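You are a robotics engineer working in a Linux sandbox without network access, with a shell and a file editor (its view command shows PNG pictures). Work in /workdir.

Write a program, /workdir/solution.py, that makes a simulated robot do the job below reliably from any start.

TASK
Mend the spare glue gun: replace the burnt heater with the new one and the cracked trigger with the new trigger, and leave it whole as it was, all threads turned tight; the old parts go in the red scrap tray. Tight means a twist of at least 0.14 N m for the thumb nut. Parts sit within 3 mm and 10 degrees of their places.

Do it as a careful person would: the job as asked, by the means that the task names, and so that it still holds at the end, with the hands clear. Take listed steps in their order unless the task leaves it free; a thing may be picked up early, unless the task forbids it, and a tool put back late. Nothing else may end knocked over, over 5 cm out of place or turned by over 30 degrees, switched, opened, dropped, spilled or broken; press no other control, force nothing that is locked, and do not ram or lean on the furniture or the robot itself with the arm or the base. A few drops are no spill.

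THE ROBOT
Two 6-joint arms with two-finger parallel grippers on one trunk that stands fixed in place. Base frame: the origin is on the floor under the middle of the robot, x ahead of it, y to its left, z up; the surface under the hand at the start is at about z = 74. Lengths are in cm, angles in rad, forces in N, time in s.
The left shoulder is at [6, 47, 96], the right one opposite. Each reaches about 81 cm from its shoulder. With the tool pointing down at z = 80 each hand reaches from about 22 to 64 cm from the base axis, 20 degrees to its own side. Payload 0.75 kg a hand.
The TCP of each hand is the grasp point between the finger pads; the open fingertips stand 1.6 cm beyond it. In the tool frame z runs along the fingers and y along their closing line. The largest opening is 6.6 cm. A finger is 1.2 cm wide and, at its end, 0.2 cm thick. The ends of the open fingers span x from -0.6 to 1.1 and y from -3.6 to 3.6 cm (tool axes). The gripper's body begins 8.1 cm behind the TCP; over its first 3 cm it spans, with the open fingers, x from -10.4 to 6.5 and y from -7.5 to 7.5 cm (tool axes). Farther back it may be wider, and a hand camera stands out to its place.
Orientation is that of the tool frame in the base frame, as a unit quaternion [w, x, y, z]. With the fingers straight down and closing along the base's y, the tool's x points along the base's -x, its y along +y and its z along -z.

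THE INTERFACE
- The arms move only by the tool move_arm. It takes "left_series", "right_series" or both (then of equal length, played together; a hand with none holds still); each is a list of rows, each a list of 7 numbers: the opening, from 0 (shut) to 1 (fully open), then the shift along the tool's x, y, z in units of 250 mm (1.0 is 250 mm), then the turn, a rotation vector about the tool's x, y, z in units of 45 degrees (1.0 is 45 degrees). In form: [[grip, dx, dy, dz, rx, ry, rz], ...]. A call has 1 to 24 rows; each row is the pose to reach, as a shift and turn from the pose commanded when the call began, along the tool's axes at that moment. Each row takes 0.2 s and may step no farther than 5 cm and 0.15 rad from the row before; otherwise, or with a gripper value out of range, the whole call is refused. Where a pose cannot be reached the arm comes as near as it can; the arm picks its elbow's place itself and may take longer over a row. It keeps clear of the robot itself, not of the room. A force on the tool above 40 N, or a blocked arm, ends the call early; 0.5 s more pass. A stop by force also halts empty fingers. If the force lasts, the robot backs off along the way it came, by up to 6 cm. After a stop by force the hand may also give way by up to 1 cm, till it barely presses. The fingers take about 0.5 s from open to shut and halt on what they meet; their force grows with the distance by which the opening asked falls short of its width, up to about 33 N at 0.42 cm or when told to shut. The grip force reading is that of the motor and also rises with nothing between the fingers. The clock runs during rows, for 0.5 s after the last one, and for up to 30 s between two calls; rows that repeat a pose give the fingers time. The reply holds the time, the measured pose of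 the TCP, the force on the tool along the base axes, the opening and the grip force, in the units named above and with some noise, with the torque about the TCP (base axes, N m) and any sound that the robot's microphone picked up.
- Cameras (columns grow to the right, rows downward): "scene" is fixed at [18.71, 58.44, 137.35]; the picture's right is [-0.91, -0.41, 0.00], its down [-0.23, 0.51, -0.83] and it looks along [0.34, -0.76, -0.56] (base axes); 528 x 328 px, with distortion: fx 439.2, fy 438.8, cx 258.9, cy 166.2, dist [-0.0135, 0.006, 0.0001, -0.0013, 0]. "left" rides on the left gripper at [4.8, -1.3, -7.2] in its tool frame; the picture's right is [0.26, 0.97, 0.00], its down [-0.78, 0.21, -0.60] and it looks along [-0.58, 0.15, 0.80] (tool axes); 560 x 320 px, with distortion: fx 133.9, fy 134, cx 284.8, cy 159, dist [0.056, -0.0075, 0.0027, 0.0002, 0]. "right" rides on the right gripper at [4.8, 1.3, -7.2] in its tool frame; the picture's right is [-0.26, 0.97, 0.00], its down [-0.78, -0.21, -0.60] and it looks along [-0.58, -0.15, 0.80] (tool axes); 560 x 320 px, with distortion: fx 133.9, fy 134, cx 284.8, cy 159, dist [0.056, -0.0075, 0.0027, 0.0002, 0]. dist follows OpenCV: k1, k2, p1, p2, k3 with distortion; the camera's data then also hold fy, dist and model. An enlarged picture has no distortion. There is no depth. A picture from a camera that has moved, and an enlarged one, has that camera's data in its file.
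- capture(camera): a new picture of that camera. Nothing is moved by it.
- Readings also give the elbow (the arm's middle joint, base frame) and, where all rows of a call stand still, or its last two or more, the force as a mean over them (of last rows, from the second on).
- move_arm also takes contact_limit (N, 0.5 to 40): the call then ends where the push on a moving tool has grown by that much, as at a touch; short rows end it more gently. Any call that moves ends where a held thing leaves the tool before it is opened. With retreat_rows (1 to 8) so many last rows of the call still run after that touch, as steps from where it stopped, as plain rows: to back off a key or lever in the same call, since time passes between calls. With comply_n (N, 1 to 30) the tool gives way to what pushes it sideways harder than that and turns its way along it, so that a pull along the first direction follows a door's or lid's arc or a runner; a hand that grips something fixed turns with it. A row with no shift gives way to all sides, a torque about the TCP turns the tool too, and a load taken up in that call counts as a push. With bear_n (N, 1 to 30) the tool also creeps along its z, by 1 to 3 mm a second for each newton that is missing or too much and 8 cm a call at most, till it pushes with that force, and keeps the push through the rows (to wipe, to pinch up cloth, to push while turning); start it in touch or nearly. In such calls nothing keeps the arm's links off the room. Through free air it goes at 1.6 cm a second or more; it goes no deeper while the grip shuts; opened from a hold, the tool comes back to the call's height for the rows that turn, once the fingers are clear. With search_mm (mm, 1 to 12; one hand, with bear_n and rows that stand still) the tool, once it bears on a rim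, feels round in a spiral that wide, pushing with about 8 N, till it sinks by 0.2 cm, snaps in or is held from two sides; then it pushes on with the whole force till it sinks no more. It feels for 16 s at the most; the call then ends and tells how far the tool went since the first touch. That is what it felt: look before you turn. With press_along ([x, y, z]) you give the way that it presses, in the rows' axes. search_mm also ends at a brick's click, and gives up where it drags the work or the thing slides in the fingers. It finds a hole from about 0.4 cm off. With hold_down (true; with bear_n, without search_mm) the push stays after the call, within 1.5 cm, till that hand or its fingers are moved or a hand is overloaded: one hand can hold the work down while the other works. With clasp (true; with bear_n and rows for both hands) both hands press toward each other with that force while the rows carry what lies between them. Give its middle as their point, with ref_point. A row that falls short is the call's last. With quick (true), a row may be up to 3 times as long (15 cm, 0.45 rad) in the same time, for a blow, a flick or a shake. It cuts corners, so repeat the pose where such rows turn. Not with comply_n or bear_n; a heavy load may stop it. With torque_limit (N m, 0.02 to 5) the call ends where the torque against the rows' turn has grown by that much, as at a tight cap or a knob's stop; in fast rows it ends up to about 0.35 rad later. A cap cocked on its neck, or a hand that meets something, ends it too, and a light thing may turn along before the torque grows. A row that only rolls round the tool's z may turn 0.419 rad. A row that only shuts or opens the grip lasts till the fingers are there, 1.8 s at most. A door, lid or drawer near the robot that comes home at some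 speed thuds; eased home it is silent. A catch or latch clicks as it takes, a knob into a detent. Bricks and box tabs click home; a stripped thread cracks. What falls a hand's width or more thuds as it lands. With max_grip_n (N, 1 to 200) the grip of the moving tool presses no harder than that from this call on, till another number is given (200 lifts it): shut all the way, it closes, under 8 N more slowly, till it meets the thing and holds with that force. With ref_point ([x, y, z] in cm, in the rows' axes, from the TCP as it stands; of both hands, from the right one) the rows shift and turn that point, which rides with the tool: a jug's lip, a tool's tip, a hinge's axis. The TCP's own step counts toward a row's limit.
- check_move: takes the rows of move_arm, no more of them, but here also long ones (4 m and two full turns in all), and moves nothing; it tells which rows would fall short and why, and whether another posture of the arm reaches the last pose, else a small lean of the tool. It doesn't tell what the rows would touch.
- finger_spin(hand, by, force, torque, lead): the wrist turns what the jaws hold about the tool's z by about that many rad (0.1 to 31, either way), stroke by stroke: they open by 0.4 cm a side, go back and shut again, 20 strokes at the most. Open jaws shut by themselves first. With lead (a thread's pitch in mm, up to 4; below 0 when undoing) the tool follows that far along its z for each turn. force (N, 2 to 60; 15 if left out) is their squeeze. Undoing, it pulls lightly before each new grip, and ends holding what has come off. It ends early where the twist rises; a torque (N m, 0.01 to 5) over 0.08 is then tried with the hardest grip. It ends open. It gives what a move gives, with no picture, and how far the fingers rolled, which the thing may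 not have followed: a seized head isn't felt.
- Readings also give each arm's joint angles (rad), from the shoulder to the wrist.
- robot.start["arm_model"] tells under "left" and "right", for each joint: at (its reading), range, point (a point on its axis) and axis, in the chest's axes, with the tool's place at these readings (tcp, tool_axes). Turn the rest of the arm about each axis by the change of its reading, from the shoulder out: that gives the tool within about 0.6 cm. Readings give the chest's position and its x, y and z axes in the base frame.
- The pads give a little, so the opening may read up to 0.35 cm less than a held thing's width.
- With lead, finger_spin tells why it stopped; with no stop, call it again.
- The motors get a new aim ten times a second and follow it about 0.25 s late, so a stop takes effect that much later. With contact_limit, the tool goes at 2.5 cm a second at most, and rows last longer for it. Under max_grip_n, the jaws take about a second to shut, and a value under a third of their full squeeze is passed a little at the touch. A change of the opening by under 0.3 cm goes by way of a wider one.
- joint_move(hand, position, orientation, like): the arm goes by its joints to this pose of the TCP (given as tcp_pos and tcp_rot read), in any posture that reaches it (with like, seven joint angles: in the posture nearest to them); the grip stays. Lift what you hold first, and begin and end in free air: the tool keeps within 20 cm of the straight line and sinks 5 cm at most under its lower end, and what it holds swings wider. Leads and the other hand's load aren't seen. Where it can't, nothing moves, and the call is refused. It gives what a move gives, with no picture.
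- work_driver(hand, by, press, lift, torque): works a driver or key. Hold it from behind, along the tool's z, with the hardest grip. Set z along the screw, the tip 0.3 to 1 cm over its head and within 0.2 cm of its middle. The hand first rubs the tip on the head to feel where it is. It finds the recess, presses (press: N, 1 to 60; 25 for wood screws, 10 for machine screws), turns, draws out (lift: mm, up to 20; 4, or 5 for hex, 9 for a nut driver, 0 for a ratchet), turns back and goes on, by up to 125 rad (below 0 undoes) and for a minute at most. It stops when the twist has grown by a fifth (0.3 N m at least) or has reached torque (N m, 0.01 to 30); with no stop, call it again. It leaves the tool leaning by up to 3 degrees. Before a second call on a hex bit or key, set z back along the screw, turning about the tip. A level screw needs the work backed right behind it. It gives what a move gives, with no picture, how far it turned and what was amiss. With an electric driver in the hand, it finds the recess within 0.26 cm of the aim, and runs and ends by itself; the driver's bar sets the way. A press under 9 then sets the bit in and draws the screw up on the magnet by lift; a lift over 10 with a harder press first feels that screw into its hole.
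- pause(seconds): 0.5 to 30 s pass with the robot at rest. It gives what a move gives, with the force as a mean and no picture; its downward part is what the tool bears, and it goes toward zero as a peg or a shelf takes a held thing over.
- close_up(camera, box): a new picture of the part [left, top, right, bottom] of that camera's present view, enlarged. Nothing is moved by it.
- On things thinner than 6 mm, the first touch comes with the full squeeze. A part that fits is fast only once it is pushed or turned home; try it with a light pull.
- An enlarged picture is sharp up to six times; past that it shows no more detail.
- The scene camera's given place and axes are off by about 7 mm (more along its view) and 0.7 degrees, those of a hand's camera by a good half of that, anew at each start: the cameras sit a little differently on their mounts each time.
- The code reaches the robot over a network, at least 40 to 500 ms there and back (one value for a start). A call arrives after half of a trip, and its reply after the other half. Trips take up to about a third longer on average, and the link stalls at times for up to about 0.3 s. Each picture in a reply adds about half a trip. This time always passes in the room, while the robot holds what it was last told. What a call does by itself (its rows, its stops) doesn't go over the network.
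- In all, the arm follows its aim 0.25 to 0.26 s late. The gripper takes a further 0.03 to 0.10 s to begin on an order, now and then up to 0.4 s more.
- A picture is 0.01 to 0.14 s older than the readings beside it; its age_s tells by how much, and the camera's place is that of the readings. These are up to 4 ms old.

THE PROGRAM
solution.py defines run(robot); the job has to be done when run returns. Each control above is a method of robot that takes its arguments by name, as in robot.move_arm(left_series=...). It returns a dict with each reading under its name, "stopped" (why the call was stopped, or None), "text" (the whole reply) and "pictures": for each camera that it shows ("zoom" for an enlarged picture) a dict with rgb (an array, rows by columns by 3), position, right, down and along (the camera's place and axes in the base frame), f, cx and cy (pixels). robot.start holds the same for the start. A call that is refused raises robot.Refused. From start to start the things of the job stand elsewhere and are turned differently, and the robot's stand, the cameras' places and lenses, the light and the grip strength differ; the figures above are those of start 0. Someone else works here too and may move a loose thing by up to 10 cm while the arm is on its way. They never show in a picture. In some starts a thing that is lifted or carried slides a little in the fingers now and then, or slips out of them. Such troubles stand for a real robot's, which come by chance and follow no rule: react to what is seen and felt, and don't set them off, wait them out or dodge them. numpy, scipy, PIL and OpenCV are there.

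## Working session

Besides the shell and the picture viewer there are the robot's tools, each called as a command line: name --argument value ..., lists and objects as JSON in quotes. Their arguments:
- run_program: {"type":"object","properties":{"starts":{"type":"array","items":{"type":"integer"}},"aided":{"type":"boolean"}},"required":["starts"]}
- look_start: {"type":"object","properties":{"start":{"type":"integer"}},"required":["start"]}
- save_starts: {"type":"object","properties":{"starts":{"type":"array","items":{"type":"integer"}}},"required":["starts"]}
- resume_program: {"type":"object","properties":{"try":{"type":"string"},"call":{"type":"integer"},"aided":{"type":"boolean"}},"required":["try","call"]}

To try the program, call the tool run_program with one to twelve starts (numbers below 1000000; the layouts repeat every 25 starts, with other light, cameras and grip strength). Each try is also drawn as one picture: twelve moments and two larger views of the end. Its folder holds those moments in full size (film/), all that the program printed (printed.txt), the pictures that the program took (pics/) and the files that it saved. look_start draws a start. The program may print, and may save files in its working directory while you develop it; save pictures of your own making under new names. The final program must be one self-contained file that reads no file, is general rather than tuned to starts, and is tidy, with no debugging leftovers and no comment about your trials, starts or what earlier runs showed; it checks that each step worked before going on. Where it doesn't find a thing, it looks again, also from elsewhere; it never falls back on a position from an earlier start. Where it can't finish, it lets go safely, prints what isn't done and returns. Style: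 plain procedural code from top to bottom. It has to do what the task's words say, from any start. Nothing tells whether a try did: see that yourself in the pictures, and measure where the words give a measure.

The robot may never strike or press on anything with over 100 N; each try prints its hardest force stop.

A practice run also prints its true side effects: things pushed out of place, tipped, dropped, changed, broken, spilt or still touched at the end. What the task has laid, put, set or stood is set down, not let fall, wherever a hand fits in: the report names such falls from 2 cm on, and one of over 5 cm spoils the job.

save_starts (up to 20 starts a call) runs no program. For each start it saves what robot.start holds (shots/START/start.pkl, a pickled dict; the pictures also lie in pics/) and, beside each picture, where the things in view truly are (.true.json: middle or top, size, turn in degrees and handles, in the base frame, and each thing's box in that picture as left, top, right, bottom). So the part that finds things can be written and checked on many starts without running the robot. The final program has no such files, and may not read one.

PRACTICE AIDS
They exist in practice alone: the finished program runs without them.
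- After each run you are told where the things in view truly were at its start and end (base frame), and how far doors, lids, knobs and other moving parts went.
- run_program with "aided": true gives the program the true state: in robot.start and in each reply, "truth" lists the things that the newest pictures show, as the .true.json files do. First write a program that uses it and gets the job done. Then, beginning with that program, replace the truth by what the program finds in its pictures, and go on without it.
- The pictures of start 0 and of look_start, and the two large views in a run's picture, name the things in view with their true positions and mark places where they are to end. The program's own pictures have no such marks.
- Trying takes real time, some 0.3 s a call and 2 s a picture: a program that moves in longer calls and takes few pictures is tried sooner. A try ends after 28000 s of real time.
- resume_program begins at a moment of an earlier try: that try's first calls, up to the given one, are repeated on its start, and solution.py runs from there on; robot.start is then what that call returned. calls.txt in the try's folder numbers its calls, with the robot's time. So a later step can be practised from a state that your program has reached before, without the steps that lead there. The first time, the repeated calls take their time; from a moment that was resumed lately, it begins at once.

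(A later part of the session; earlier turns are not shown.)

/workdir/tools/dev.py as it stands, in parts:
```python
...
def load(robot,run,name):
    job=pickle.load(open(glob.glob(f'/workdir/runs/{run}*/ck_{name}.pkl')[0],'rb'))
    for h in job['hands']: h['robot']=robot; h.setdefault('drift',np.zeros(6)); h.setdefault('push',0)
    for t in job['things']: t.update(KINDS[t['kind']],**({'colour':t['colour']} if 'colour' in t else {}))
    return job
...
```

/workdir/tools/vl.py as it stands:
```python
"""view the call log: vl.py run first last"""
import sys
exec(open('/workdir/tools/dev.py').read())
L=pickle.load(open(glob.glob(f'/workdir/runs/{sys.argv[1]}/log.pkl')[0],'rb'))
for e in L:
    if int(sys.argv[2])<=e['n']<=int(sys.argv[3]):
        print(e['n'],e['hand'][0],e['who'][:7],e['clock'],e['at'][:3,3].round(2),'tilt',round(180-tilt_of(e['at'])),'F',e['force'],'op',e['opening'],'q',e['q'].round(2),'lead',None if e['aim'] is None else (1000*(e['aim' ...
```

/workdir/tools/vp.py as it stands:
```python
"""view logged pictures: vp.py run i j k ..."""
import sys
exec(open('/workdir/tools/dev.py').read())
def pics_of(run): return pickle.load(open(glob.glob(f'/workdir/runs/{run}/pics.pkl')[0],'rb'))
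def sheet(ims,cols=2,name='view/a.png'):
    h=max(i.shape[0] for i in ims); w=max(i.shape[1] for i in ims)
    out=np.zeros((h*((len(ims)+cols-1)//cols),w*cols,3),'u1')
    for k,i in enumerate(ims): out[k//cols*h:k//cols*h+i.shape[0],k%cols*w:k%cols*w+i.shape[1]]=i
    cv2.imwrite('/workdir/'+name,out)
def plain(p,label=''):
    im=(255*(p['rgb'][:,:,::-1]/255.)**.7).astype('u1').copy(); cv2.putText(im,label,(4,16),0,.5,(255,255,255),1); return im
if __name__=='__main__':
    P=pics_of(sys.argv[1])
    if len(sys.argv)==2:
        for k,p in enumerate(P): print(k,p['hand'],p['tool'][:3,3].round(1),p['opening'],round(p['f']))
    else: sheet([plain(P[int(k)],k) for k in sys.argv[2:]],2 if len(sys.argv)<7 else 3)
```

run_program --starts '[200,201,202,203,205,206,207,208]'

```text
start 200: the program ran to its end; ended at 1554 s after 672 calls; force stops 0; side effects: none; picture: runs/038_start200/film.png
truly, at the start (base frame, cm): new heater middle [50.4, -33.0, 76.2], turned -21.0 degrees; new trigger middle [32.3, -2.1, 76.2], turned 169.0 degrees; glue gun cover middle [43.2, -0.7, 77.3], turned -90.0 degrees; thumb nut middle [49.4, -1.5, 78.7], turned -90.0 degrees; thumb nut middle [38.8, -6.2, 78.7], turned -90.0 degrees; burnt heater middle [48.2, 4.4, 76.5], turned -90.0 degrees; cracked trigger middle [43.2, -1.6, 76.4], turned -90.0 degrees; red scrap tray top [43.3, -18.9, 75.6], turned 75.0 degrees; red scrap tray middle [43.3, -18.9, 76.4], turned -105.0 degrees; beige project board middle [40.5, 0.0, 75.0], turned -90.0 degrees; glue gun body middle [43.2, -0.8, 77.1], turned -90.0 degrees; glue gun leaflet middle [70.0, 6.9, 87.3], turned -85.0 degrees
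truly, at the end (base frame, cm): new heater middle [48.2, 4.4, 76.5], turned -91.0 degrees; new trigger middle [43.2, -1.7, 76.4], turned -89.0 degrees; glue gun cover middle [43.2, -0.8, 77.3], turned -91.0 degrees; thumb nut middle [49.4, -1.6, 78.7], turned -85.0 degrees; thumb nut middle [38.7, -6.1, 78.7], turned 57.0 degrees; burnt heater middle [43.6, -15.2, 76.6], turned 165.0 degrees; cracked trigger middle [43.0, -23.1, 76.6], turned -77.0 degrees; red scrap tray top [43.3, -19.0, 75.6], turned 75.0 degrees; red scrap tray middle [43.3, -19.0, 76.4], turned -105.0 degrees
.03] [-0.01 -0.   -0.02] [0.91 0.6  1.72 0.   0.82 2.58]
   load [-0.04 -0.02  0.  ] rv[-0.1 -0.1 -0.1] 0.69 loose [ 0.04 -0.02 -0.01] rv[ 0.5 -0.8  0.1] 0.7
   gun [43.65 -1.1  75.26] rv[  0.1   0.1 -91.3] 0.69
   load [ 0. -0.  0.] rv[-0.1 -0.1 -0.1] 0.7 loose [ 0.02  0.01 -0.06] rv[ 0.3 -0.6  0. ] 0.72
   gun [43.69 -1.17 75.22] rv[  0.1   0.1 -91.2] 0.7
   lower [0.13 0.19 0.29] ([0.06, -0.06, 0.22], 0.2) ([-0.04, -0.04, -0.13], 4.1) ([-0.02, -0.03, -0.15], 8.0)
   gun [43.64 -1.1  75.2 ] rv[  0.1   0.1 -90.9] 0.76
   see lower nut [ 5.45 -4.44  3.42] rv[-0.  -0.  -0.1] 0.61 level [-0.06  0.02  0.21] 0.64 loose [-0.02 -0.03  0.19] rv[-2.2 -1.6  2.3] 0.67
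   gun [43.66 -1.1  75.26] rv[  0.   -0.  -91.1] 0.78
   nut [39.11 -6.47 78.76] 3.443 0.55
   gun [43.62 -1.15 75.25] rv[  0.    0.  -91.4] 0.98
   nut [39.09 -6.48 78.74] 3.467 0.58
   stroke [ 0.03 -0.  ] [ 0.05 -0.01] 1.84 5.7 1437.3
   left 1845
   gun [43.66 -1.13 75.24] rv[  0.    0.  -91.3] 0.98
   nut [39.18 -6.46 78.74] 3.455 0.66
   stroke [ 0.13 -0.11] [ 0.09 -0.32] 1.95 6.9 1448.8
   left 1595
   gun [43.65 -1.2  75.24] rv[  0.    0.  -91.1] 0.99
   nut [39.21 -6.54 78.71] 3.421 0.67
   stroke [ 0.13 -0.06] [ 0.07 -0.33] 1.84 4.4 1461.8
   left 1368
   gun [43.66 -1.18 75.25] rv[  0.   0. -91.] 0.98
   nut [39.24 -6.52 78.67] 3.368 0.66
   stroke [ 0.08 -0.11] [ 0.14 -0.14] 1.96 7.8 1473.4
   left 1139
   gun [43.7  -1.14 75.24] rv[  0.    0.  -91.1] 0.98
   nut [39.28 -6.47 78.61] 3.315 0.65
   stroke [ 0.04 -0.08] [ 0.13 -0.07] 1.84 0.2 1484.7
   left 908
   gun [43.68 -1.12 75.23] rv[  0.    0.  -91.2] 0.98
   nut [39.25 -6.44 78.55] 3.259 0.65
   stroke [0.17 0.04] [0.19 0.14] 1.92 -0.3 1496.0
   left 671
   gun [43.57 -1.18 75.23] rv[  0.   0. -91.] 0.97
   nut [39.17 -6.52 78.5 ] 3.204 0.62
   stroke [0.04 0.04] [0.09 0.  ] 1.82 -0.4 1508.9
   left 431
   gun [43.7  -1.19 75.27] rv[  0.1   0.2 -91.3] 0.67
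   nut [39.13 -6.54 78.24] 3.007 0.74
   stroke [ 0.1  -0.04] [0.27 0.06] 1.9 -0.7 1522.1
   left 179
   gun [43.66 -1.16 75.27] rv[  0.1   0.1 -90.8] 0.58
   nut [39.15 -6.55 78.22] 2.983 0.7
   stroke [0.09 0.11] [0.06 0.03] 1.82 5.6 1533.8
   step 41 0.19 1.77 [ 0.11 -0.  ] -2.3
   step 35 0.18 1.77 [ 0.09 -0.01] 0.8
   step 29 0.28 1.77 [ 0.13 -0.03] 4.1
   step 23 0.29 1.79 [ 0.13 -0.03] -2.6
   twist 0.28 1540.5
   gun [43.67 -1.09 75.24] rv[  0.2   0.1 -91.5] 0.62
   nut [39.08 -6.44 78.23] 2.979 0.66
## checkpoint 00 at call 670, t=1547.1
   next:   
The glue gun is mended.

start 201: the program ran to its end; ended at 1666 s after 714 calls; force stops 0; side effects: none; picture: runs/038_start201/film.png
truly, at the start (base frame, cm): new heater middle [52.1, -20.8, 76.2], turned 36.0 degrees; new trigger middle [54.4, -2.9, 76.2], turned -179.0 degrees; glue gun cover middle [43.2, -0.7, 77.3], turned -90.0 degrees; thumb nut middle [49.4, -1.5, 78.7], turned -90.0 degrees; thumb nut middle [38.8, -6.2, 78.7], turned -90.0 degrees; burnt heater middle [48.2, 4.4, 76.5], turned -90.0 degrees; cracked trigger middle [43.2, -1.6, 76.4], turned -90.0 degrees; red scrap tray top [36.5, -22.9, 75.6], turned 154.0 degrees; red scrap tray middle [36.5, -22.9, 76.4], turned -26.0 degrees; glue gun body middle [43.2, -0.8, 77.1], turned -90.0 degrees; beige project board middle [40.5, 0.0, 75.0], turned -90.0 degrees
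truly, at the end (base frame, cm): new heater middle [48.3, 4.3, 76.5], turned -90.0 degrees; new trigger middle [43.2, -1.5, 76.4], turned -94.0 degrees; glue gun cover middle [43.3, -0.7, 77.3], turned -91.0 degrees; thumb nut middle [49.4, -1.6, 78.7], turned 90.0 degrees; thumb nut middle [38.7, -6.1, 78.7], turned 96.0 degrees; burnt heater middle [33.8, -20.5, 76.6], turned 64.0 degrees; cracked trigger middle [39.7, -26.0, 76.6], turned 3.0 degrees; red scrap tray top [36.5, -22.9, 75.6], turned 154.0 degrees; red scrap tray middle [36.5, -22.9, 76.4], turned -26.0 degrees
05] [0.04 0.02 0.03] [ 0.62  0.8   1.31 -0.    1.02  2.27]
   load [ 0.03 -0.01  0.  ] rv[-0.  -0.1 -0.2] 0.72 loose [-0.01 -0.01 -0.05] rv[ 0.  -1.7 -0.2] 0.74
   gun [42.75 -1.34 75.25] rv[  0.    0.1 -91.5] 0.73
   load [-0. -0.  0.] rv[-0.  -0.1 -0. ] 0.7 loose [ 0.02  0.   -0.06] rv[-0.1 -1.9 -0.3] 0.74
   gun [42.76 -1.37 75.24] rv[  0.1   0.1 -91.6] 0.75
   lower [ 0.01  0.01 -0.01] ([0.03, -0.01, 0.37], 1.1) ([0.04, -0.06, -0.15], 4.1) ([0.05, -0.06, -0.17], 7.9)
   gun [42.79 -1.37 75.17] rv[  0.    0.1 -91.1] 0.8
   see lower nut [ 5.46 -4.51  3.42] rv[ 0.  -0.   0.2] 0.7 level [-0.02  0.01  0.08] 0.71 loose [0.02 0.   0.08] rv[-0.2 -2.5  0.7] 0.74
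   gun [42.81 -1.36 75.2 ] rv[ -0.    0.  -91.4] 0.75
   nut [38.23 -6.69 78.64] 3.455 0.58
   gun [42.8  -1.39 75.16] rv[  0.   -0.  -91.6] 0.97
   nut [38.17 -6.71 78.6 ] 3.459 0.66
   stroke [ 0.08 -0.05] [ 0.03 -0.19] 1.82 3.0 1550.4
   left 1879
   gun [42.76 -1.41 75.14] rv[  0.   -0.  -91.7] 0.98
   nut [38.16 -6.72 78.57] 3.428 0.65
   stroke [ 0.16 -0.17] [ 0.08 -0.28] 1.9 3.6 1562.1
   left 1634
   gun [42.81 -1.47 75.16] rv[  0.   -0.  -91.5] 0.98
   nut [38.25 -6.79 78.57] 3.397 0.64
   stroke [ 0.1  -0.15] [ 0.12 -0.24] 1.81 4.6 1575.0
   left 1416
   gun [42.75 -1.46 75.13] rv[  0.    0.  -91.3] 0.97
   nut [38.22 -6.79 78.5 ] 3.345 0.63
   stroke [ 0.11 -0.13] [ 0.19 -0.23] 1.92 1.7 1586.5
   left 1193
   gun [42.73 -1.47 75.17] rv[ -0.   -0.  -91.6] 0.98
   nut [38.2  -6.77 78.49] 3.288 0.64
   stroke [ 0.13 -0.18] [ 0.18 -0.29] 1.91 2.7 1598.5
   left 961
   gun [42.74 -1.49 75.15] rv[  0.    0.  -91.7] 0.98
   nut [38.19 -6.79 78.39] 3.218 0.62
   stroke [ 0.11 -0.13] [ 0.17 -0.08] 1.79 0.7 1610.0
   left 709
   gun [42.71 -1.47 75.16] rv[  0.    0.  -91.6] 0.98
   nut [38.18 -6.78 78.35] 3.166 0.61
   stroke [0.14 0.03] [0.21 0.12] 1.94 0.6 1621.4
   left 461
   gun [42.77 -1.4  75.16] rv[  0.1   0.1 -91.8] 0.67
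   nut [38.16 -6.74 78.17] 3.038 0.75
   stroke [0.06 0.03] [0.68 0.03] 1.75 0.3 1633.5
   left 250
   gun [42.77 -1.42 75.14] rv[  0.1   0.1 -91.1] 0.47
   nut [38.21 -6.79 78.12] 3.021 0.68
   stroke [0.09 0.14] [0.1  0.09] 1.86 2.7 1645.9
   step 41 0.09 1.77 [ 0.09 -0.01] -3.1
   step 28 0.21 1.77 [0.16 0.02] -4.6
   step 22 0.24 1.77 [0.15 0.04] 0.5
   step 16 0.3 1.78 [0.14 0.02] -1.0
   twist 0.24 1652.6
   gun [42.76 -1.4  75.15] rv[  0.1   0.1 -91.8] 0.57
   nut [38.14 -6.71 78.13] 2.992 0.61
## checkpoint 00 at call 712, t=1659.2
   next:   
The glue gun is mended.

start 202: the simulator could not run this start; take another

start 203: the simulator could not run this start; take another

start 205: the program ran to its end; ended at 801 s after 282 calls; force stops 0; side effects: none; picture: runs/038_start205/film.png
truly, at the start (base frame, cm): new heater middle [60.0, -25.2, 76.2], turned 92.0 degrees; new trigger middle [48.9, -19.0, 76.2], turned -29.0 degrees; glue gun cover middle [48.2, -5.7, 77.3], turned -90.0 degrees; thumb nut middle [54.4, -6.5, 78.7], turned -90.0 degrees; thumb nut middle [43.8, -11.2, 78.7], turned -90.0 degrees; burnt heater middle [53.2, -0.6, 76.5], turned -90.0 degrees; cracked trigger middle [48.2, -6.6, 76.4], turned -90.0 degrees; red scrap tray top [36.4, -24.0, 75.6], turned 86.0 degrees; red scrap tray middle [36.4, -24.0, 76.4], turned -94.0 degrees; beige project board middle [45.5, -5.0, 75.0], turned -90.0 degrees; glue gun body middle [48.2, -5.8, 77.1], turned -90.0 degrees
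truly, at the end (base frame, cm): new heater middle [60.0, -25.2, 76.2], turned 92.0 degrees; new trigger middle [48.9, -19.0, 76.2], turned -29.0 degrees; stick feeder middle [53.1, -10.0, 76.5], turned -90.0 degrees; trigger link middle [51.9, -9.0, 77.4], turned -41.0 degrees; glue gun cover middle [35.6, 3.2, 76.0], turned -60.0 degrees; thumb nut middle [53.0, -22.9, 75.8], turned 89.0 degrees; thumb nut middle [49.3, -26.9, 75.8], turned 156.0 degrees; burnt heater middle [53.2, -0.6, 76.5], turned -90.0 degrees; cracked trigger middle [48.1, -6.6, 76.4], turned -91.0 degrees; red scrap tray top [36.4, -24.0, 75.6], turned 86.0 degrees; red scrap tray middle [36.4, -24.0, 76.4], turned -94.0 degrees
rv[  0.    0.  -90.6] 0.72
   nut [ 44.85 -11.02  78.3 ] 3.137 0.67
   stroke [0.14 0.04] [0.04 0.02] 1.94 0.2 611.0
   left 962 1368
   gun [49.35 -5.63 75.14] rv[  0.    0.1 -90.7] 0.71
   nut [ 44.8  -11.06  78.33] 3.195 0.65
   stroke [ 0.19 -0.1 ] [ 0.21 -0.02] 1.82 -0.2 624.9
   left 663 1106
   gun [49.3  -5.69 75.14] rv[ -0.    0.1 -90.9] 0.7
   nut [ 44.75 -11.1   78.42] 3.27 0.64
   stroke [ 0.11 -0.2 ] [ 0.04 -0.13] 1.85 1.6 639.6
   left 363 766
   gun [49.3  -5.67 75.15] rv[  0.    0.1 -90.5] 0.72
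   nut [ 44.78 -11.11  78.5 ] 3.333 0.66
   stroke [0.02 0.  ] [0.09 0.12] 1.94 -0.4 656.2
   left 63 482
   gun [49.33 -5.71 75.14] rv[  0.    0.1 -90.3] 0.73
   nut [ 44.83 -11.17  78.53] 3.391 0.67
   stroke [0.17 0.12] [0.1  0.23] 1.82 -0.2 669.5
   left -236 224
   gun [49.32 -5.74 75.17] rv[ -0.   -0.  -90.8] 0.99
   risen -0.13 of [0.05 0.45] [0.98, 0.98]
   risen -0.07 of [0.07 0.81] [0.97, 0.96]
  plan lower nut right [ 44.77 -11.16  81.55] rv[-178.6  -20.    -0.2] [ 50.25 -26.95  75.17] rv[ -0.   -0.  -60.8] True 679.3
   load [ 0.1  -0.11 -0.02] rv[0.  0.  0.2] 0.6 loose [-0.18  0.06  0.1 ] rv[ 0.2 -0.2  0. ] 0.64
   lower [-0.12 -0.11 -0.16] ([-0.0, 0.04, 0.17], 1.0) ([0.09, 0.11, 0.01], 6.7)
   see lower nut [21.05  1.27 -0.07] rv[-0.  -0.1 37.1] 0.68 level [-0.   -0.02 -0.04] 0.68 loose [ 0.   -0.03 -0.04] rv[-0.4 -0.4 -0.1] 0.69
## checkpoint 10 at call 248, t=718.9
   next: take off cover 
  plan cover right [ 48.42 -10.19  78.77] rv[179.2  16.7   0. ] [36.74  3.26 75.17] rv[ -0.   -0.  -60.8] True 718.9
   gun [49.33 -5.68 75.35] rv[  0.1  -0.  -90.5] 0.82
   see cover [0.  0.  1.3] rv[ 0.1  0.  -0. ] 0.84 level [-0.    0.   -0.01] 0.85 loose [-0.    0.01 -0.03] rv[ 0.4 -0.1 -0. ] 0.85
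   gripped cover 4.25 [ 0.08 -0.05 -0.03] [ 0.07 -0.06 -0.06] [ 0.72  0.95  0.95 -0.01  1.24 -2.62]
   load [-0.13 -0.09 -0.07] rv[-0.7 -0.1 -0.4] 0.71 loose [-0.09 -0.17  0.15] rv[-0.1  0.2  0.5] 0.81
   lower [-0.   -0.05 -0.01] ([-0.1, -0.06, 0.04], 1.6) ([-0.02, 0.13, -0.23], 2.3) ([0.02, 0.15, -0.23], 9.1)
   see cover [ -8.97 -12.72  -0.24] rv[ 0. -0. 30.] 0.83 level [-0.    0.   -0.03] 0.85 loose [-0.    0.01 -0.04] rv[ 0.4 -0.1 -0. ] 0.85
## checkpoint 09 at call 278, t=785.5
   next: take off link 
Stopped: no hand gets a grip on the link.
Not done: take off the link, scrap the burnt heater, scrap the cracked trigger, put in the new heater, put in the new trigger, put back the link, put back the cover, do up the upper nut, do up the lower nut

start 206: the program ran to its end; ended at 211 s after 95 calls; force stops 0; side effects: none; picture: runs/038_start206/film.png
truly, at the start (base frame, cm): new heater middle [46.5, -30.7, 76.2], turned -175.0 degrees; new trigger middle [46.5, -19.9, 76.2], turned -72.0 degrees; glue gun cover middle [43.2, -5.7, 77.3], turned -90.0 degrees; thumb nut middle [49.4, -6.5, 78.7], turned -90.0 degrees; thumb nut middle [38.8, -11.2, 78.7], turned -90.0 degrees; burnt heater middle [48.2, -0.6, 76.5], turned -90.0 degrees; cracked trigger middle [43.2, -6.6, 76.4], turned -90.0 degrees; red scrap tray top [33.5, -33.5, 75.6], turned 90.0 degrees; beige project board middle [40.5, -5.0, 75.0], turned -90.0 degrees; glue gun body middle [43.2, -5.8, 77.1], turned -90.0 degrees; red scrap tray middle [33.5, -33.5, 76.4], turned -90.0 degrees; glue gun leaflet middle [73.0, -9.2, 87.3], turned -100.0 degrees
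truly, at the end (base frame, cm): new heater middle [46.5, -30.7, 76.2], turned -175.0 degrees; new trigger middle [46.5, -19.9, 76.2], turned -72.0 degrees; glue gun cover middle [43.2, -5.8, 77.3], turned -90.0 degrees; thumb nut middle [51.9, -5.9, 75.8], turned -160.0 degrees; thumb nut middle [38.7, -11.3, 78.7], turned -90.0 degrees; burnt heater middle [48.2, -0.7, 76.5], turned -90.0 degrees; cracked trigger middle [43.1, -6.6, 76.4], turned -91.0 degrees; red scrap tray top [33.5, -33.5, 75.6], turned 90.0 degrees; red scrap tray middle [33.5, -33.5, 76.4], turned -90.0 degrees; glue gun body middle [43.2, -5.8, 77.1], turned -90.0 degrees
 -30.63  75.32] rv[  -1.4    2.1 -176.5] 2 0.67
## checkpoint 13 at call 30, t=57.4
   next: find new trigger 
   inspect new trigger [ 48.06 -18.69  75.14] rv[ -0.3   1.  -73.5] 1 0.79
## checkpoint 12 at call 34, t=64.8
   next: take off upper nut 
   gun [42.86 -5.57 75.2 ] rv[ -0.    0.  -90.7] 0.8
   nut [49.01 -6.41 78.11] 2.9 0.5
   gun [42.88 -5.66 75.17] rv[ -0.1   0.1 -90.4] 0.59
   nut [49.06 -6.45 78.16] 2.93 0.62
   stroke [0.12 0.01] [0.16 0.29] 1.78 0.7 81.6
   left 1860 2160
   gun [42.9  -5.63 75.21] rv[ -0.1   0.1 -89.6] 0.58
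   nut [49.09 -6.34 78.24] 2.977 0.62
   stroke [0.07 0.18] [0.11 0.4 ] 1.91 1.5 94.7
   left 1561 1947
   gun [42.97 -5.6  75.25] rv[ -0.1   0.1 -90.3] 0.57
   nut [49.15 -6.41 78.36] 3.041 0.64
   stroke [ 0.08 -0.04] [0.05 0.06] 1.81 0.2 105.6
   left 1261 1660
   gun [42.99 -5.57 75.3 ] rv[ -0.1   0.1 -90.5] 0.58
   nut [49.15 -6.39 78.44] 3.081 0.66
   stroke [0.2  0.06] [0.18 0.13] 1.93 -1.4 115.7
   left 961 1479
   gun [42.89 -5.67 75.32] rv[ -0.1   0.1 -89.9] 0.59
   nut [49.06 -6.44 78.52] 3.135 0.61
   stroke [ 0.03 -0.03] [0.03 0.79] 1.83 -0.6 126.6
   left 662 1236
   gun [42.93 -5.62 75.29] rv[ -0.1   0.1 -90.5] 0.58
   nut [49.1  -6.42 78.52] 3.144 0.58
   stroke [0.09 0.  ] [0.13 0.25] 1.94 -2.3 137.4
   left 499 1198
   gun [42.87 -5.67 75.31] rv[ -0.1   0.1 -89.9] 0.59
   nut [49.04 -6.45 78.61] 3.193 0.64
   stroke [0.11 0.03] [0.01 0.06] 1.81 -2.5 149.2
   left 274 973
   gun [42.92 -5.65 75.38] rv[ -0.1   0.1 -89.7] 0.6
   nut [49.12 -6.38 78.78] 3.221 0.59
   stroke [ 0.19 -0.19] [0.11 0.62] 1.89 0.7 158.9
   left 148 848
   gun [42.94 -5.61 75.34] rv[ -0.1   0.1 -89.9] 0.56
   nut [49.12 -6.33 78.73] 3.203 0.48
   stroke [ 0.05 -0.18] [ 0.1  -0.15] 1.92 0.4 170.6
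   left 229 929
   gun [43.01 -5.58 75.43] rv[ -0.1   0.1 -90.4] 0.6
   nut [49.15 -6.5  78.72] 3.255 0.64
   stroke [ 0.03 -0.07] [0.2  0.34] 1.82 4.9 181.6
   left -3 697
   gun [42.97 -5.64 75.22] rv[ -0.1   0.  -90.9] 0.55
   nut [49.12 -6.48 78.47] 3.255 0.06
   stroke [ 0.07 -0.07] [ 0.09 -0.12] 0.38 -1.1 192.8
Again: the fingers missed the upper nut
   inspect upper nut [51.23 -5.81 74.91] rv[4.6 8.9 1.5] 10 0.5
Stopped: no hand gets a grip on the upper nut.
Not done: take off the upper nut, take off the lower nut, take off the cover, take off the link, scrap the burnt heater, scrap the cracked trigger, put in the new heater, put in the new trigger, put back the link, put back the cover, do up the upper nut, do up the lower nut

start 207: the program ran to its end; ended at 1790 s after 706 calls; force stops 0; side effects: none; picture: runs/038_start207/film.png
truly, at the start (base frame, cm): new heater middle [51.9, -22.7, 76.2], turned 51.0 degrees; new trigger middle [36.7, -14.9, 76.2], turned -34.0 degrees; glue gun cover middle [43.2, -0.7, 77.3], turned -90.0 degrees; thumb nut middle [49.4, -1.5, 78.7], turned -90.0 degrees; thumb nut middle [38.8, -6.2, 78.7], turned -90.0 degrees; burnt heater middle [48.2, 4.4, 76.5], turned -90.0 degrees; cracked trigger middle [43.2, -1.6, 76.4], turned -90.0 degrees; red scrap tray top [33.5, -28.5, 75.6], turned 90.0 degrees; beige project board middle [40.5, 0.0, 75.0], turned -90.0 degrees; glue gun body middle [43.2, -0.8, 77.1], turned -90.0 degrees; red scrap tray middle [33.5, -28.5, 76.4], turned -90.0 degrees; glue gun leaflet middle [70.9, 4.5, 87.3], turned -82.0 degrees
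truly, at the end (base frame, cm): new trigger middle [42.6, -1.6, 77.0], turned -84.0 degrees; glue gun cover middle [42.6, -0.8, 77.9], turned -83.0 degrees; thumb nut middle [48.8, -0.9, 79.2], turned -75.0 degrees; thumb nut middle [38.9, -6.8, 78.9], turned 93.0 degrees; burnt heater middle [34.2, -24.9, 76.6], turned 0.0 degrees; cracked trigger middle [35.7, -31.8, 76.6], turned -90.0 degrees; red scrap tray top [33.5, -28.5, 75.6], turned 90.0 degrees; red scrap tray middle [33.5, -28.5, 76.4], turned -90.0 degrees
  -90.5] 0.97
   nut [38.16 -6.06 78.58] 3.337 0.54
   stroke [ 0.03 -0.07] [ 0.2 -0.2] 1.92 4.4 1643.4
   left 1061
   gun [42.54 -0.67 75.19] rv[  0.    0.  -90.4] 0.98
   nut [38.15 -6.07 78.5 ] 3.276 0.53
   stroke [ 0.11 -0.08] [0.23 0.05] 1.94 -0.3 1655.5
   left 840
   gun [42.48 -0.65 75.21] rv[  0.    0.  -90.6] 0.97
   nut [38.07 -6.02 78.47] 3.22 0.49
   stroke [0.08 0.08] [0.18 0.13] 1.82 -0.6 1667.5
   left 611
   gun [42.51 -0.72 75.2 ] rv[  0.    0.  -91.1] 0.97
   nut [38.05 -6.06 78.38] 3.15 0.5
   [660] move_arm clock: 1681.1 | stopped in row 14 (right hand): the held thing left the tool; the commanded pose is now the measured one STOP: stopped in row 14 (right hand): the held thing left the tool; the commanded pose is now the measured one
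   stroke [0.05 0.07] [1.33 0.15] 0.0 -0.9 1681.1
Again: the fingers missed the lower nut
   gun [42.55 -0.64 75.25] rv[ -0.    0.  -89.5] 0.69
   nut [38.07 -6.15 78.33] 3.116 0.6
   gun [42.49 -0.66 75.19] rv[  0.    0.  -89.5] 0.97
   nut [38.15 -6.13 78.3 ] 3.083 0.54
   [672] move_arm clock: 1707.8 | stopped in row 7 (right hand): the held thing left the tool; the commanded pose is now the measured one STOP: stopped in row 7 (right hand): the held thing left the tool; the commanded pose is now the measured one
   stroke [ 0.19 -0.01] [0.92 0.02] 0.96 1.0 1707.8
Again: the fingers missed the lower nut
   gun [42.41 -0.48 75.25] rv[ -0.    0.1 -90.2] 0.64
   nut [37.96 -5.93 78.22] 2.981 0.55
   gun [42.44 -0.62 75.2 ] rv[  0.    0.  -90.5] 0.97
   nut [37.92 -6.02 78.19] 3.004 0.53
   [686] move_arm clock: 1740.2 | stopped in row 15 (right hand): the held thing left the tool; the commanded pose is now the measured one STOP: stopped in row 15 (right hand): the held thing left the tool; the commanded pose is now the measured one
   stroke [0.03 0.  ] [1.08 0.15] 0.5 3.0 1740.2
Again: the fingers missed the lower nut
   gun [42.5  -0.66 75.25] rv[ -0.    0.  -89.6] 0.71
   nut [38.09 -6.14 78.2 ] 2.955 0.54
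   gun [42.54 -0.74 75.2 ] rv[  0.    0.  -89.9] 0.97
   nut [38.03 -6.19 78.13] 2.965 0.54
   stroke [0.09 0.16] [1.16 0.54] 0.52 -1.6 1771.0
Again: the fingers missed the lower nut
   [700] move_arm clock: 1772.8 | stopped in row 1 (right hand): the held thing left the tool; the commanded pose is now the measured one STOP: stopped in row 1 (right hand): the held thing left the tool; the commanded pose is now the measured one
Stopped: the fingers missed the lower nut.
Not done: do up the lower nut

start 208: the simulator could not run this start; take another
```

```bash
cd /workdir; ps aux --sort=-%cpu | head -5 | cut -c1-160; free -m; df -h /workdir | tail -1; ls runs | grep 038; ls runs/038_start202 2>/dev/null; grep -H "Again" runs/038*/printed.txt | cut -c1-150; for r in 200 201 207; do grep checkpoint runs/038_start$r/printed.txt | awk '{printf "%s/%s ", $6,$7}'; echo; done;  grep checkpoint runs/032_start113/printed.txt | awk '{printf "%s/%s ", $6,$7}'
```

```text
USER       PID %CPU %MEM    VSZ   RSS TTY      STAT START   TIME COMMAND
root      7313  0.6  0.0      0     0 ?        I    06:41   0:28 [kdamond.0]
root         1  0.5  0.3  68524 14276 ?        S<Ll Dec21   2:49 /process_api --firecracker-init --addr 0.0.0.0:2024 --max-ws-buffer-size 32768 --block-local-co
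root        51  0.3  0.0      0     0 ?        S    Dec21   1:53 [kswapd0]
               total        used        free      shared  buff/cache   available
Mem:            3984         329        3695          13         167        3654
Swap:              0           0           0
/dev/vda        252G  4.1G   78G   5% /
038_start200
038_start201
038_start202
038_start203
038_start205
038_start206
038_start207
038_start208
ck_12.pkl
ck_13.pkl
ck_14.pkl
pics
printed.txt
solution.py
times.txt
runs/038_start200/printed.txt:Again: the fingers missed the upper nut
runs/038_start201/printed.txt:Again: the gun doesn't show under the new trigger
runs/038_start201/printed.txt:Again: the fingers don't get round the upper nut
runs/038_start202/printed.txt:Again: the fingers missed the upper nut
runs/038_start202/printed.txt:Again: the fingers missed the upper nut
runs/038_start206/printed.txt:Again: the fingers missed the upper nut
runs/038_start207/printed.txt:Again: the fingers missed the lower nut
runs/038_start207/printed.txt:Again: the fingers missed the lower nut
runs/038_start207/printed.txt:Again: the fingers missed the lower nut
runs/038_start207/printed.txt:Again: the fingers missed the lower nut
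runs/038_start208/printed.txt:Again: the upper nut doesn't show in the fingers
runs/038_start208/printed.txt:Again: the upper nut doesn't show in the fingers
runs/038_start208/printed.txt:Again: the upper nut doesn't show in the fingers
runs/038_start208/printed.txt:Again: the upper nut doesn't show in the fingers
runs/038_start208/printed.txt:Again: the upper nut doesn't show in the fingers
runs/038_start208/printed.txt:Again: the upper nut doesn't show in the fingers
runs/038_start208/printed.txt:Again: the upper nut doesn't show in the fingers
runs/038_start208/printed.txt:Again: the upper nut doesn't show in the fingers
26,/t=42.5 32,/t=54.6 42,/t=68.0 157,/t=350.9 210,/t=476.3 239,/t=526.4 262,/t=569.6 288,/t=626.7 314,/t=673.0 360,/t=755.9 387,/t=809.7 414,/t=857.6 441,/t=907.3 595,/t=1359.4 670,/t=1547.1 
26,/t=43.0 30,/t=50.6 34,/t=58.0 132,/t=314.1 189,/t=456.2 215,/t=503.1 239,/t=551.0 270,/t=613.5 296,/t=664.5 362,/t=788.4 417,/t=897.9 439,/t=936.7 476,/t=1014.2 645,/t=1484.6 712,/t=1659.2 
26,/t=49.7 30,/t=58.1 34,/t=66.0 132,/t=338.3 185,/t=478.9 211,/t=531.5 239,/t=592.3 268,/t=655.6 295,/t=713.4 344,/t=823.0 376,/t=889.0 402,/t=941.5 437,/t=1011.1 565,/t=1451.8 
26,/t=41.3 30,/t=48.0 34,/t=55.5 136,/t=310.9 186,/t=403.3 213,/t=429.4 251,/t=484.3 283,/t=524.9 316,/t=559.8 345,/t=593.6 376,/t=628.7 401,/t=654.5 433,/t=694.4 619,/t=1025.3 763,/t=1212.9 
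```

```bash
cd /workdir && python3 tools/vp.py 038_start206 | tail -16; python3 tools/vl.py 038_start206 34 95 | cut -c1-125
```

```text
15 right [ 48.6 -17.2  84.4] 6.64 315
16 right [ 48.  -18.5  84.7] 6.64 312
17 right [48.9 -6.5 81.6] 3.31 485
18 right [49.2 -6.3 80.3] 3.31 448
19 right [49.  -6.4 80.4] 3.28 444
20 right [49.  -6.4 80.5] 3.31 440
21 right [48.9 -6.5 80.5] 3.32 431
22 right [49.  -6.4 81.1] 3.31 459
23 right [48.9 -6.5 81.1] 3.28 450
24 right [48.8 -6.4 80.8] 3.21 440
25 right [48.9 -6.5 80.6] 3.31 423
26 right [49.1 -6.4 81.3] 3.32 454
27 right [48.9 -6.6 80.2] 3.34 392
28 right [49.2 -6.6 81.1] 3.32 444
29 right [50.4 -5.4 83.6] 6.6 307
30 right [50.5 -5.1 83.5] 6.6 323
35 r play 68.8 [49.18 -6.09 84.13] tilt 1 F [-2.6, -3.2, 0.7] op 3.31 q [ 0.76  1.08  0.52 -0.01  1.53  0.04] lead [ -1. -11.
36 r aim_joi 69.9 [48.9  -6.53 81.6 ] tilt 0 F [-4.8, -4.8, 0.2] op 3.31 q [ 0.76  1.09  0.57 -0.01  1.48  0.03] lead [ -3. -
38 r aim_joi 71.7 [49.01 -6.37 81.49] tilt 0 F [-6.4, -5.5, 0.8] op 3.31 q [ 0.76  1.1   0.56 -0.01  1.48  0.03] lead [ -0.  
39 r aim_joi 72.8 [49.13 -6.28 80.14] tilt 0 F [1.2, 2.0, 1.4] op 3.31 q [ 0.76  1.11  0.59 -0.01  1.44  0.03] lead [ -1.  -2
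40 r play 75.5 [49.18 -6.28 80.34] tilt 0 F [-4.3, -4.0, -0.9] op 3.31 q [ 0.76  1.11  0.58 -0.01  1.44  2.64] lead [  1. -24
42 r aim_joi 77.3 [49.05 -6.45 80.16] tilt 0 F [8.1, 7.5, -1.3] op 3.31 q [ 0.76  1.11  0.6  -0.01  1.44  2.65] lead [ -4. -4
43 r play 81.6 [49.04 -6.36 80.44] tilt 0 F [3.8, 4.9, 0.7] op 1.78 q [ 0.76  1.1   0.6  -0.01  1.44 -2.58] lead [ -1. -20. -
44 r play 85.9 [49.04 -6.37 80.43] tilt 0 F [-1.7, -2.7, 0.4] op 3.28 q [ 0.76  1.1   0.59 -0.01  1.44  2.65] lead [ -1. -28.
46 r aim_joi 87.7 [49.15 -6.46 80.46] tilt 0 F [-3.5, -3.4, 0.8] op 3.28 q [ 0.76  1.11  0.59 -0.01  1.44  2.65] lead [ -1.  
47 r aim_joi 88.7 [49.01 -6.39 80.  ] tilt 0 F [2.2, 0.8, -0.2] op 3.28 q [ 0.76  1.11  0.59 -0.01  1.44  2.65] lead [ -1. -1
48 r aim_joi 89.8 [49.02 -6.51 80.41] tilt 0 F [7.0, 6.7, -1.4] op 3.28 q [ 0.76  1.11  0.59 -0.01  1.45  2.65] lead [ -1. -4
49 r play 94.7 [49.   -6.47 80.63] tilt 0 F [1.7, 1.7, 1.5] op 1.91 q [ 0.76  1.1   0.6  -0.01  1.44 -2.58] lead [ -1. -16. -
50 r play 98.7 [48.99 -6.42 80.55] tilt 0 F [5.1, 5.0, -0.1] op 3.31 q [ 0.76  1.1   0.6  -0.01  1.44  2.64] lead [ -1. -27. 
52 r aim_joi 100.5 [49.04 -6.48 80.31] tilt 0 F [-6.8, -5.9, -0.5] op 3.31 q [ 0.75  1.1   0.6  -0.01  1.44  2.65] lead [ -5.
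53 r play 105.6 [48.98 -6.44 80.4 ] tilt 0 F [0.3, -0.4, 0.2] op 1.81 q [ 0.76  1.1   0.59 -0.01  1.44 -2.58] lead [ -2. -24.
54 r play 109.9 [48.93 -6.47 80.49] tilt 0 F [4.0, 4.2, 0.0] op 3.32 q [ 0.76  1.1   0.59 -0.01  1.45  2.65] lead [ -2. -22. 
56 r play 115.7 [48.89 -6.51 80.55] tilt 0 F [0.0, 0.3, -1.4] op 1.93 q [ 0.75  1.1   0.59 -0.    1.45 -2.59] lead [ -1. -21.
57 r play 119.8 [48.98 -6.37 81.13] tilt 0 F [2.5, 3.1, 0.5] op 3.31 q [ 0.75  1.1   0.57 -0.    1.47  2.64] lead [ -2. -21. 
59 r aim_joi 121.5 [49.   -6.56 80.47] tilt 0 F [7.3, 7.7, -1.0] op 3.31 q [ 0.75  1.1   0.59 -0.01  1.45  2.64] lead [ -1. -
60 r play 126.6 [48.97 -6.44 81.28] tilt 0 F [-1.2, 0.4, -0.6] op 1.83 q [ 0.76  1.09  0.58 -0.01  1.46 -2.58] lead [ -1. -20
61 r play 130.6 [48.86 -6.52 81.11] tilt 0 F [0.8, 0.8, -0.7] op 3.28 q [ 0.76  1.09  0.59 -0.01  1.46  2.65] lead [ -0. -30.
63 r aim_joi 132.4 [48.97 -6.55 80.51] tilt 0 F [2.8, 2.1, -0.5] op 3.28 q [ 0.76  1.09  0.61 -0.01  1.43  2.65] lead [ -4.  
64 r play 137.4 [48.86 -6.41 80.76] tilt 0 F [-3.4, -2.9, -2.3] op 1.94 q [ 0.76  1.09  0.6  -0.01  1.44 -2.58] lead [ -3. -2
65 r play 141.5 [48.82 -6.37 80.79] tilt 0 F [5.6, 5.9, -0.9] op 3.21 q [ 0.76  1.09  0.6  -0.01  1.44  2.65] lead [ -1. -25.
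67 r aim_joi 143.2 [49.09 -6.6  80.82] tilt 0 F [-4.0, -3.7, 1.1] op 3.21 q [ 0.75  1.09  0.6  -0.01  1.44  2.65] lead [ -2. 
68 r aim_joi 144.3 [49.   -6.46 80.62] tilt 0 F [-6.0, -5.3, -0.1] op 3.21 q [ 0.75  1.1   0.59 -0.01  1.45  2.65] lead [  3.
69 r play 149.2 [48.92 -6.49 80.65] tilt 0 F [-4.3, -2.4, -2.5] op 1.81 q [ 0.76  1.09  0.6  -0.01  1.44 -2.58] lead [ -0. -2
70 r play 153.2 [48.9  -6.46 80.57] tilt 0 F [5.5, 6.2, -0.8] op 3.31 q [ 0.76  1.09  0.61 -0.01  1.44  2.64] lead [ -1. -28.
72 r play 158.9 [49.08 -6.36 81.37] tilt 1 F [-6.0, -6.4, 0.7] op 1.89 q [ 0.76  1.08  0.6  -0.01  1.44 -2.58] lead [  0. -15
73 r play 163.0 [49.11 -6.41 81.25] tilt 1 F [-0.4, 0.5, -1.1] op 3.32 q [ 0.76  1.08  0.6  -0.01  1.44  2.64] lead [ -0. -29
75 r aim_joi 164.7 [49.09 -6.42 80.95] tilt 0 F [-5.6, -4.8, 0.3] op 3.32 q [ 0.76  1.1   0.58 -0.01  1.46  2.65] lead [ -3. 
76 r aim_joi 165.8 [49.09 -6.49 80.54] tilt 0 F [-6.2, -5.6, 0.1] op 3.32 q [ 0.75  1.11  0.57 -0.01  1.46  2.65] lead [ -2. 
77 r play 170.6 [49.   -6.45 80.57] tilt 0 F [-2.5, -2.5, 0.4] op 1.92 q [ 0.76  1.11  0.59 -0.01  1.45 -2.58] lead [ -2. -22
78 r play 174.9 [48.92 -6.56 80.25] tilt 1 F [6.0, 5.1, -1.8] op 3.34 q [ 0.76  1.11  0.59 -0.02  1.45  2.65] lead [ -0. -29.
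80 r aim_joi 176.7 [49.11 -6.64 80.64] tilt 0 F [0.9, 1.6, -3.0] op 3.34 q [ 0.75  1.1   0.59 -0.01  1.45  2.66] lead [ -3. -
81 r play 181.6 [49.22 -6.53 81.04] tilt 0 F [4.8, 5.1, 4.9] op 1.82 q [ 0.75  1.1   0.59 -0.01  1.45 -2.57] lead [ -0. -23. 
82 r play 185.6 [49.24 -6.58 81.05] tilt 0 F [-4.1, -3.6, -0.8] op 3.32 q [ 0.75  1.09  0.59 -0.01  1.45  2.65] lead [  0. -2
84 r aim_joi 187.3 [49.02 -6.55 80.38] tilt 0 F [-0.8, -1.3, 1.2] op 3.32 q [ 0.75  1.1   0.61 -0.01  1.43  2.65] lead [-1. -
85 r play 192.8 [48.91 -6.51 80.33] tilt 0 F [2.6, 2.5, -1.1] op 0.38 q [ 0.76  1.1   0.61 -0.01  1.43 -2.57] lead [ -4. -27.
86 r play 194.2 [48.84 -6.64 80.04] tilt 0 F [5.3, 5.6, 0.1] op 2.27 q [ 0.76  1.1   0.62 -0.01  1.43 -2.57] lead [ -1. -32. 
87 r aim_joi 195.2 [48.76 -6.72 80.14] tilt 1 F [-1.5, -1.1, -1.7] op 2.27 q [ 0.76  1.09  0.62 -0.01  1.43 -2.57] lead [ -2.
88 r aim_joi 196.4 [48.79 -6.69 82.07] tilt 1 F [0.5, 1.3, -1.3] op 2.27 q [ 0.76  1.08  0.59 -0.01  1.48 -2.57] lead [ -2. -
89 r play 200.1 [50.38 -5.45 83.58] tilt 12 F [6.0, 5.8, -1.0] op 6.6 q [ 0.75  0.92  0.86 -0.01  1.15  0.56] lead [ -1. -37.
91 r play 204.0 [50.49 -5.14 83.5 ] tilt 12 F [-5.2, -5.2, -0.2] op 6.6 q [ 0.76  0.93  0.84 -0.01  1.15 -0.49] lead [  2. -1
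93 r aim_joi 206.4 [50.45 -5.2  83.58] tilt 12 F [-2.4, -0.6, -1.2] op 6.6 q [ 0.76  0.93  0.84 -0.01  1.16 -0.5 ] lead [ -1.
94 r aim_joi 207.5 [50.43 -5.24 86.15] tilt 12 F [0.8, 1.4, -2.0] op 6.6 q [ 0.76  0.9   0.81 -0.01  1.22 -0.49] lead [ -1. -
95 r play 210.8 [ 35.78 -42.03 100.81] tilt 1 F [2.8, 1.7, 0.6] op 6.6 q [ 0.16 -0.17  1.93 -0.01  1.37  0.2 ] lead [ -2. -16
```

```bash
cd /workdir && dmesg 2>/dev/null | grep -i "killed\|oom" | tail -5 | cut -c1-200; cat > tools/t_creep.py <<'E'
__name__='t'; exec(open('/workdir/tools/vp.py').read())
import matplotlib; 
E
python3 -c "import matplotlib" 2>&1 | tail -1; cat > tools/t_creep.py <<'E'
__name__='t'; exec(open('/workdir/tools/vp.py').read())
for d in sorted(glob.glob('runs/03[128]*')):
    if not os.path.exists(d+'/log.pkl'): continue
    L=pickle.load(open(d+'/log.pkl','rb')); R=[]
    for a,l in zip(L,L[1:]):
        if l['who']=='play' and l['aim'] is not None and abs(l['q'][5]-l['before'][5])>3.5 and norm(l['at'][:2,3]-a['at'][:2,3])<1.5 and l['way'][1]==0:
            R.append((1000*(l['aim']-l['before'])[1],1000*(l['aim']-l['q'])[1],1000*(l['aim']-l['before'])[2],1000*(l['aim']-l['q'])[2],l['at'][2,3]-a['at'][2,3],l['opening'],l['q'][1],l['q'][2],1000*l['drift'][1],1000*l['drift'][2]))
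    R=np.array(R)
    if not len(R): continue
    for far in (0,1):
        S=R[(R[:,7]<0.8)==far]
        if len(S): print(d[5:],'q',S[:,6:8].mean(0).round(2),len(S),'drift',S[:,8:].mean(0).round(),S[:,8:].std(0).round(),'sh0 %.0f±%.0f sh1 %.0f±%.0f  el0 %.0f±%.0f el1 %.0f±%.0f'%tuple(np.c_[S[:,:4].mean(0),S[:,:4].std(0)].ravel()),'dz %.2f±%.2f max %.2f'%(S[:,4].mean(),S[:,4].std(),S[:,4].max()))
    if '206' in d: print(R.round(2)[:,[0,1,2,3,4,5,8,9]])
E
python3 tools/t_creep.py
```

```text
ModuleNotFoundError: No module named 'matplotlib'
031_start102 q [0.75 1.28] 1 drift [ 3. -2.] [0. 0.] sh0 -22±0 sh1 -20±0  el0 -5±0 el1 -7±0 dz 0.05±0.00 max 0.05
031_start105 q [0.77 1.24] 5 drift [ 3. -0.] [0. 0.] sh0 -20±1 sh1 -20±1  el0 -7±2 el1 -6±2 dz 0.03±0.08 max 0.10
031_start109 q [0.71 1.37] 5 drift [ 2. -1.] [3. 1.] sh0 -21±2 sh1 -20±1  el0 -4±3 el1 -7±3 dz -0.01±0.11 max 0.09
032_start104 q [0.67 1.45] 24 drift [ 4. -2.] [1. 1.] sh0 -21±1 sh1 -20±1  el0 -8±1 el1 -7±2 dz 0.04±0.05 max 0.17
032_start104 q [1.15 0.5 ] 15 drift [ 1. -3.] [3. 2.] sh0 -24±3 sh1 -24±4  el0 -8±2 el1 -5±11 dz 0.11±0.18 max 0.42
032_start113 q [0.8  1.21] 23 drift [ 6. -1.] [2. 1.] sh0 -19±2 sh1 -19±2  el0 -7±1 el1 -6±2 dz 0.04±0.05 max 0.17
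032_start134 q [0.81 1.17] 47 drift [1. 0.] [2. 2.] sh0 -24±2 sh1 -23±2  el0 -5±2 el1 -7±2 dz 0.01±0.07 max 0.17
038_start200 q [0.76 1.26] 25 drift [ 3. -1.] [2. 1.] sh0 -22±2 sh1 -21±2  el0 -6±1 el1 -5±3 dz 0.05±0.06 max 0.17
038_start201 q [0.74 1.3 ] 24 drift [ 1. -2.] [3. 2.] sh0 -24±3 sh1 -23±2  el0 -7±2 el1 -7±2 dz 0.05±0.03 max 0.11
038_start205 q [0.77 1.25] 15 drift [3. 0.] [0. 2.] sh0 -22±0 sh1 -21±1  el0 -5±2 el1 -6±2 dz 0.03±0.07 max 0.14
038_start206 q [1.1 0.6] 21 drift [-2. -3.] [3. 5.] sh0 -26±3 sh1 -24±4  el0 -9±5 el1 -9±7 dz 0.14±0.29 max 0.82
[[-25.6  -20.34  -9.03 -10.09   0.28   1.78  -0.81  -3.61]
 [-25.54 -27.61  -9.16  -5.37  -0.01   3.28  -0.81  -3.61]
 [-24.7  -16.41  -7.91 -17.01   0.22   1.91   0.09  -2.49]
 [-24.64 -27.22  -8.05  -5.6   -0.08   3.31   0.09  -2.49]
 [-22.33 -23.6  -13.23  -7.65   0.09   1.81   2.46  -7.81]
 [-22.27 -22.37 -13.36 -10.13   0.09   3.32   2.46  -7.81]
 [-22.33 -21.1  -13.22 -13.65   0.06   1.93   2.46  -7.81]
 [-22.26 -21.25 -13.38   4.1    0.58   3.31   2.46  -7.81]
 [-30.32 -20.37  -9.22  -1.49   0.82   1.83  -5.54  -3.8 ]
 [-30.26 -30.39  -9.36 -15.14  -0.18   3.28  -5.54  -3.8 ]
 [-26.03 -26.67 -17.24  -7.53   0.25   1.94  -1.25 -11.8 ]
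 [-25.97 -25.32 -17.35 -17.62   0.03   3.21  -1.25 -11.8 ]
 [-27.03 -20.96  -9.23 -20.29   0.03   1.81  -2.25  -3.8 ]
 [-26.97 -27.51  -9.35 -10.97  -0.08   3.31  -2.25  -3.8 ]
 [-27.03 -14.52  -9.23  -6.95   0.81   1.89  -2.25  -3.8 ]
 [-26.97 -29.24  -9.36  -8.9   -0.12   3.32  -2.25  -3.8 ]
 [-28.06 -21.55  -2.8  -14.77   0.03   1.92  -3.28   2.64]
 [-28.01 -28.69  -2.91 -12.34  -0.32   3.34  -3.28   2.64]
 [-29.59 -23.49   2.39   3.98   0.41   1.82  -4.81   7.83]
 [-29.55 -29.33   2.3    2.19   0.01   3.32  -4.81   7.83]
 [-28.1  -26.98  -1.75  -5.67  -0.05   0.38  -3.32   3.67]]
038_start207 q [0.76 1.26] 27 drift [ 2. -1.] [3. 2.] sh0 -23±3 sh1 -22±2  el0 -7±2 el1 -6±3 dz 0.07±0.08 max 0.39
```

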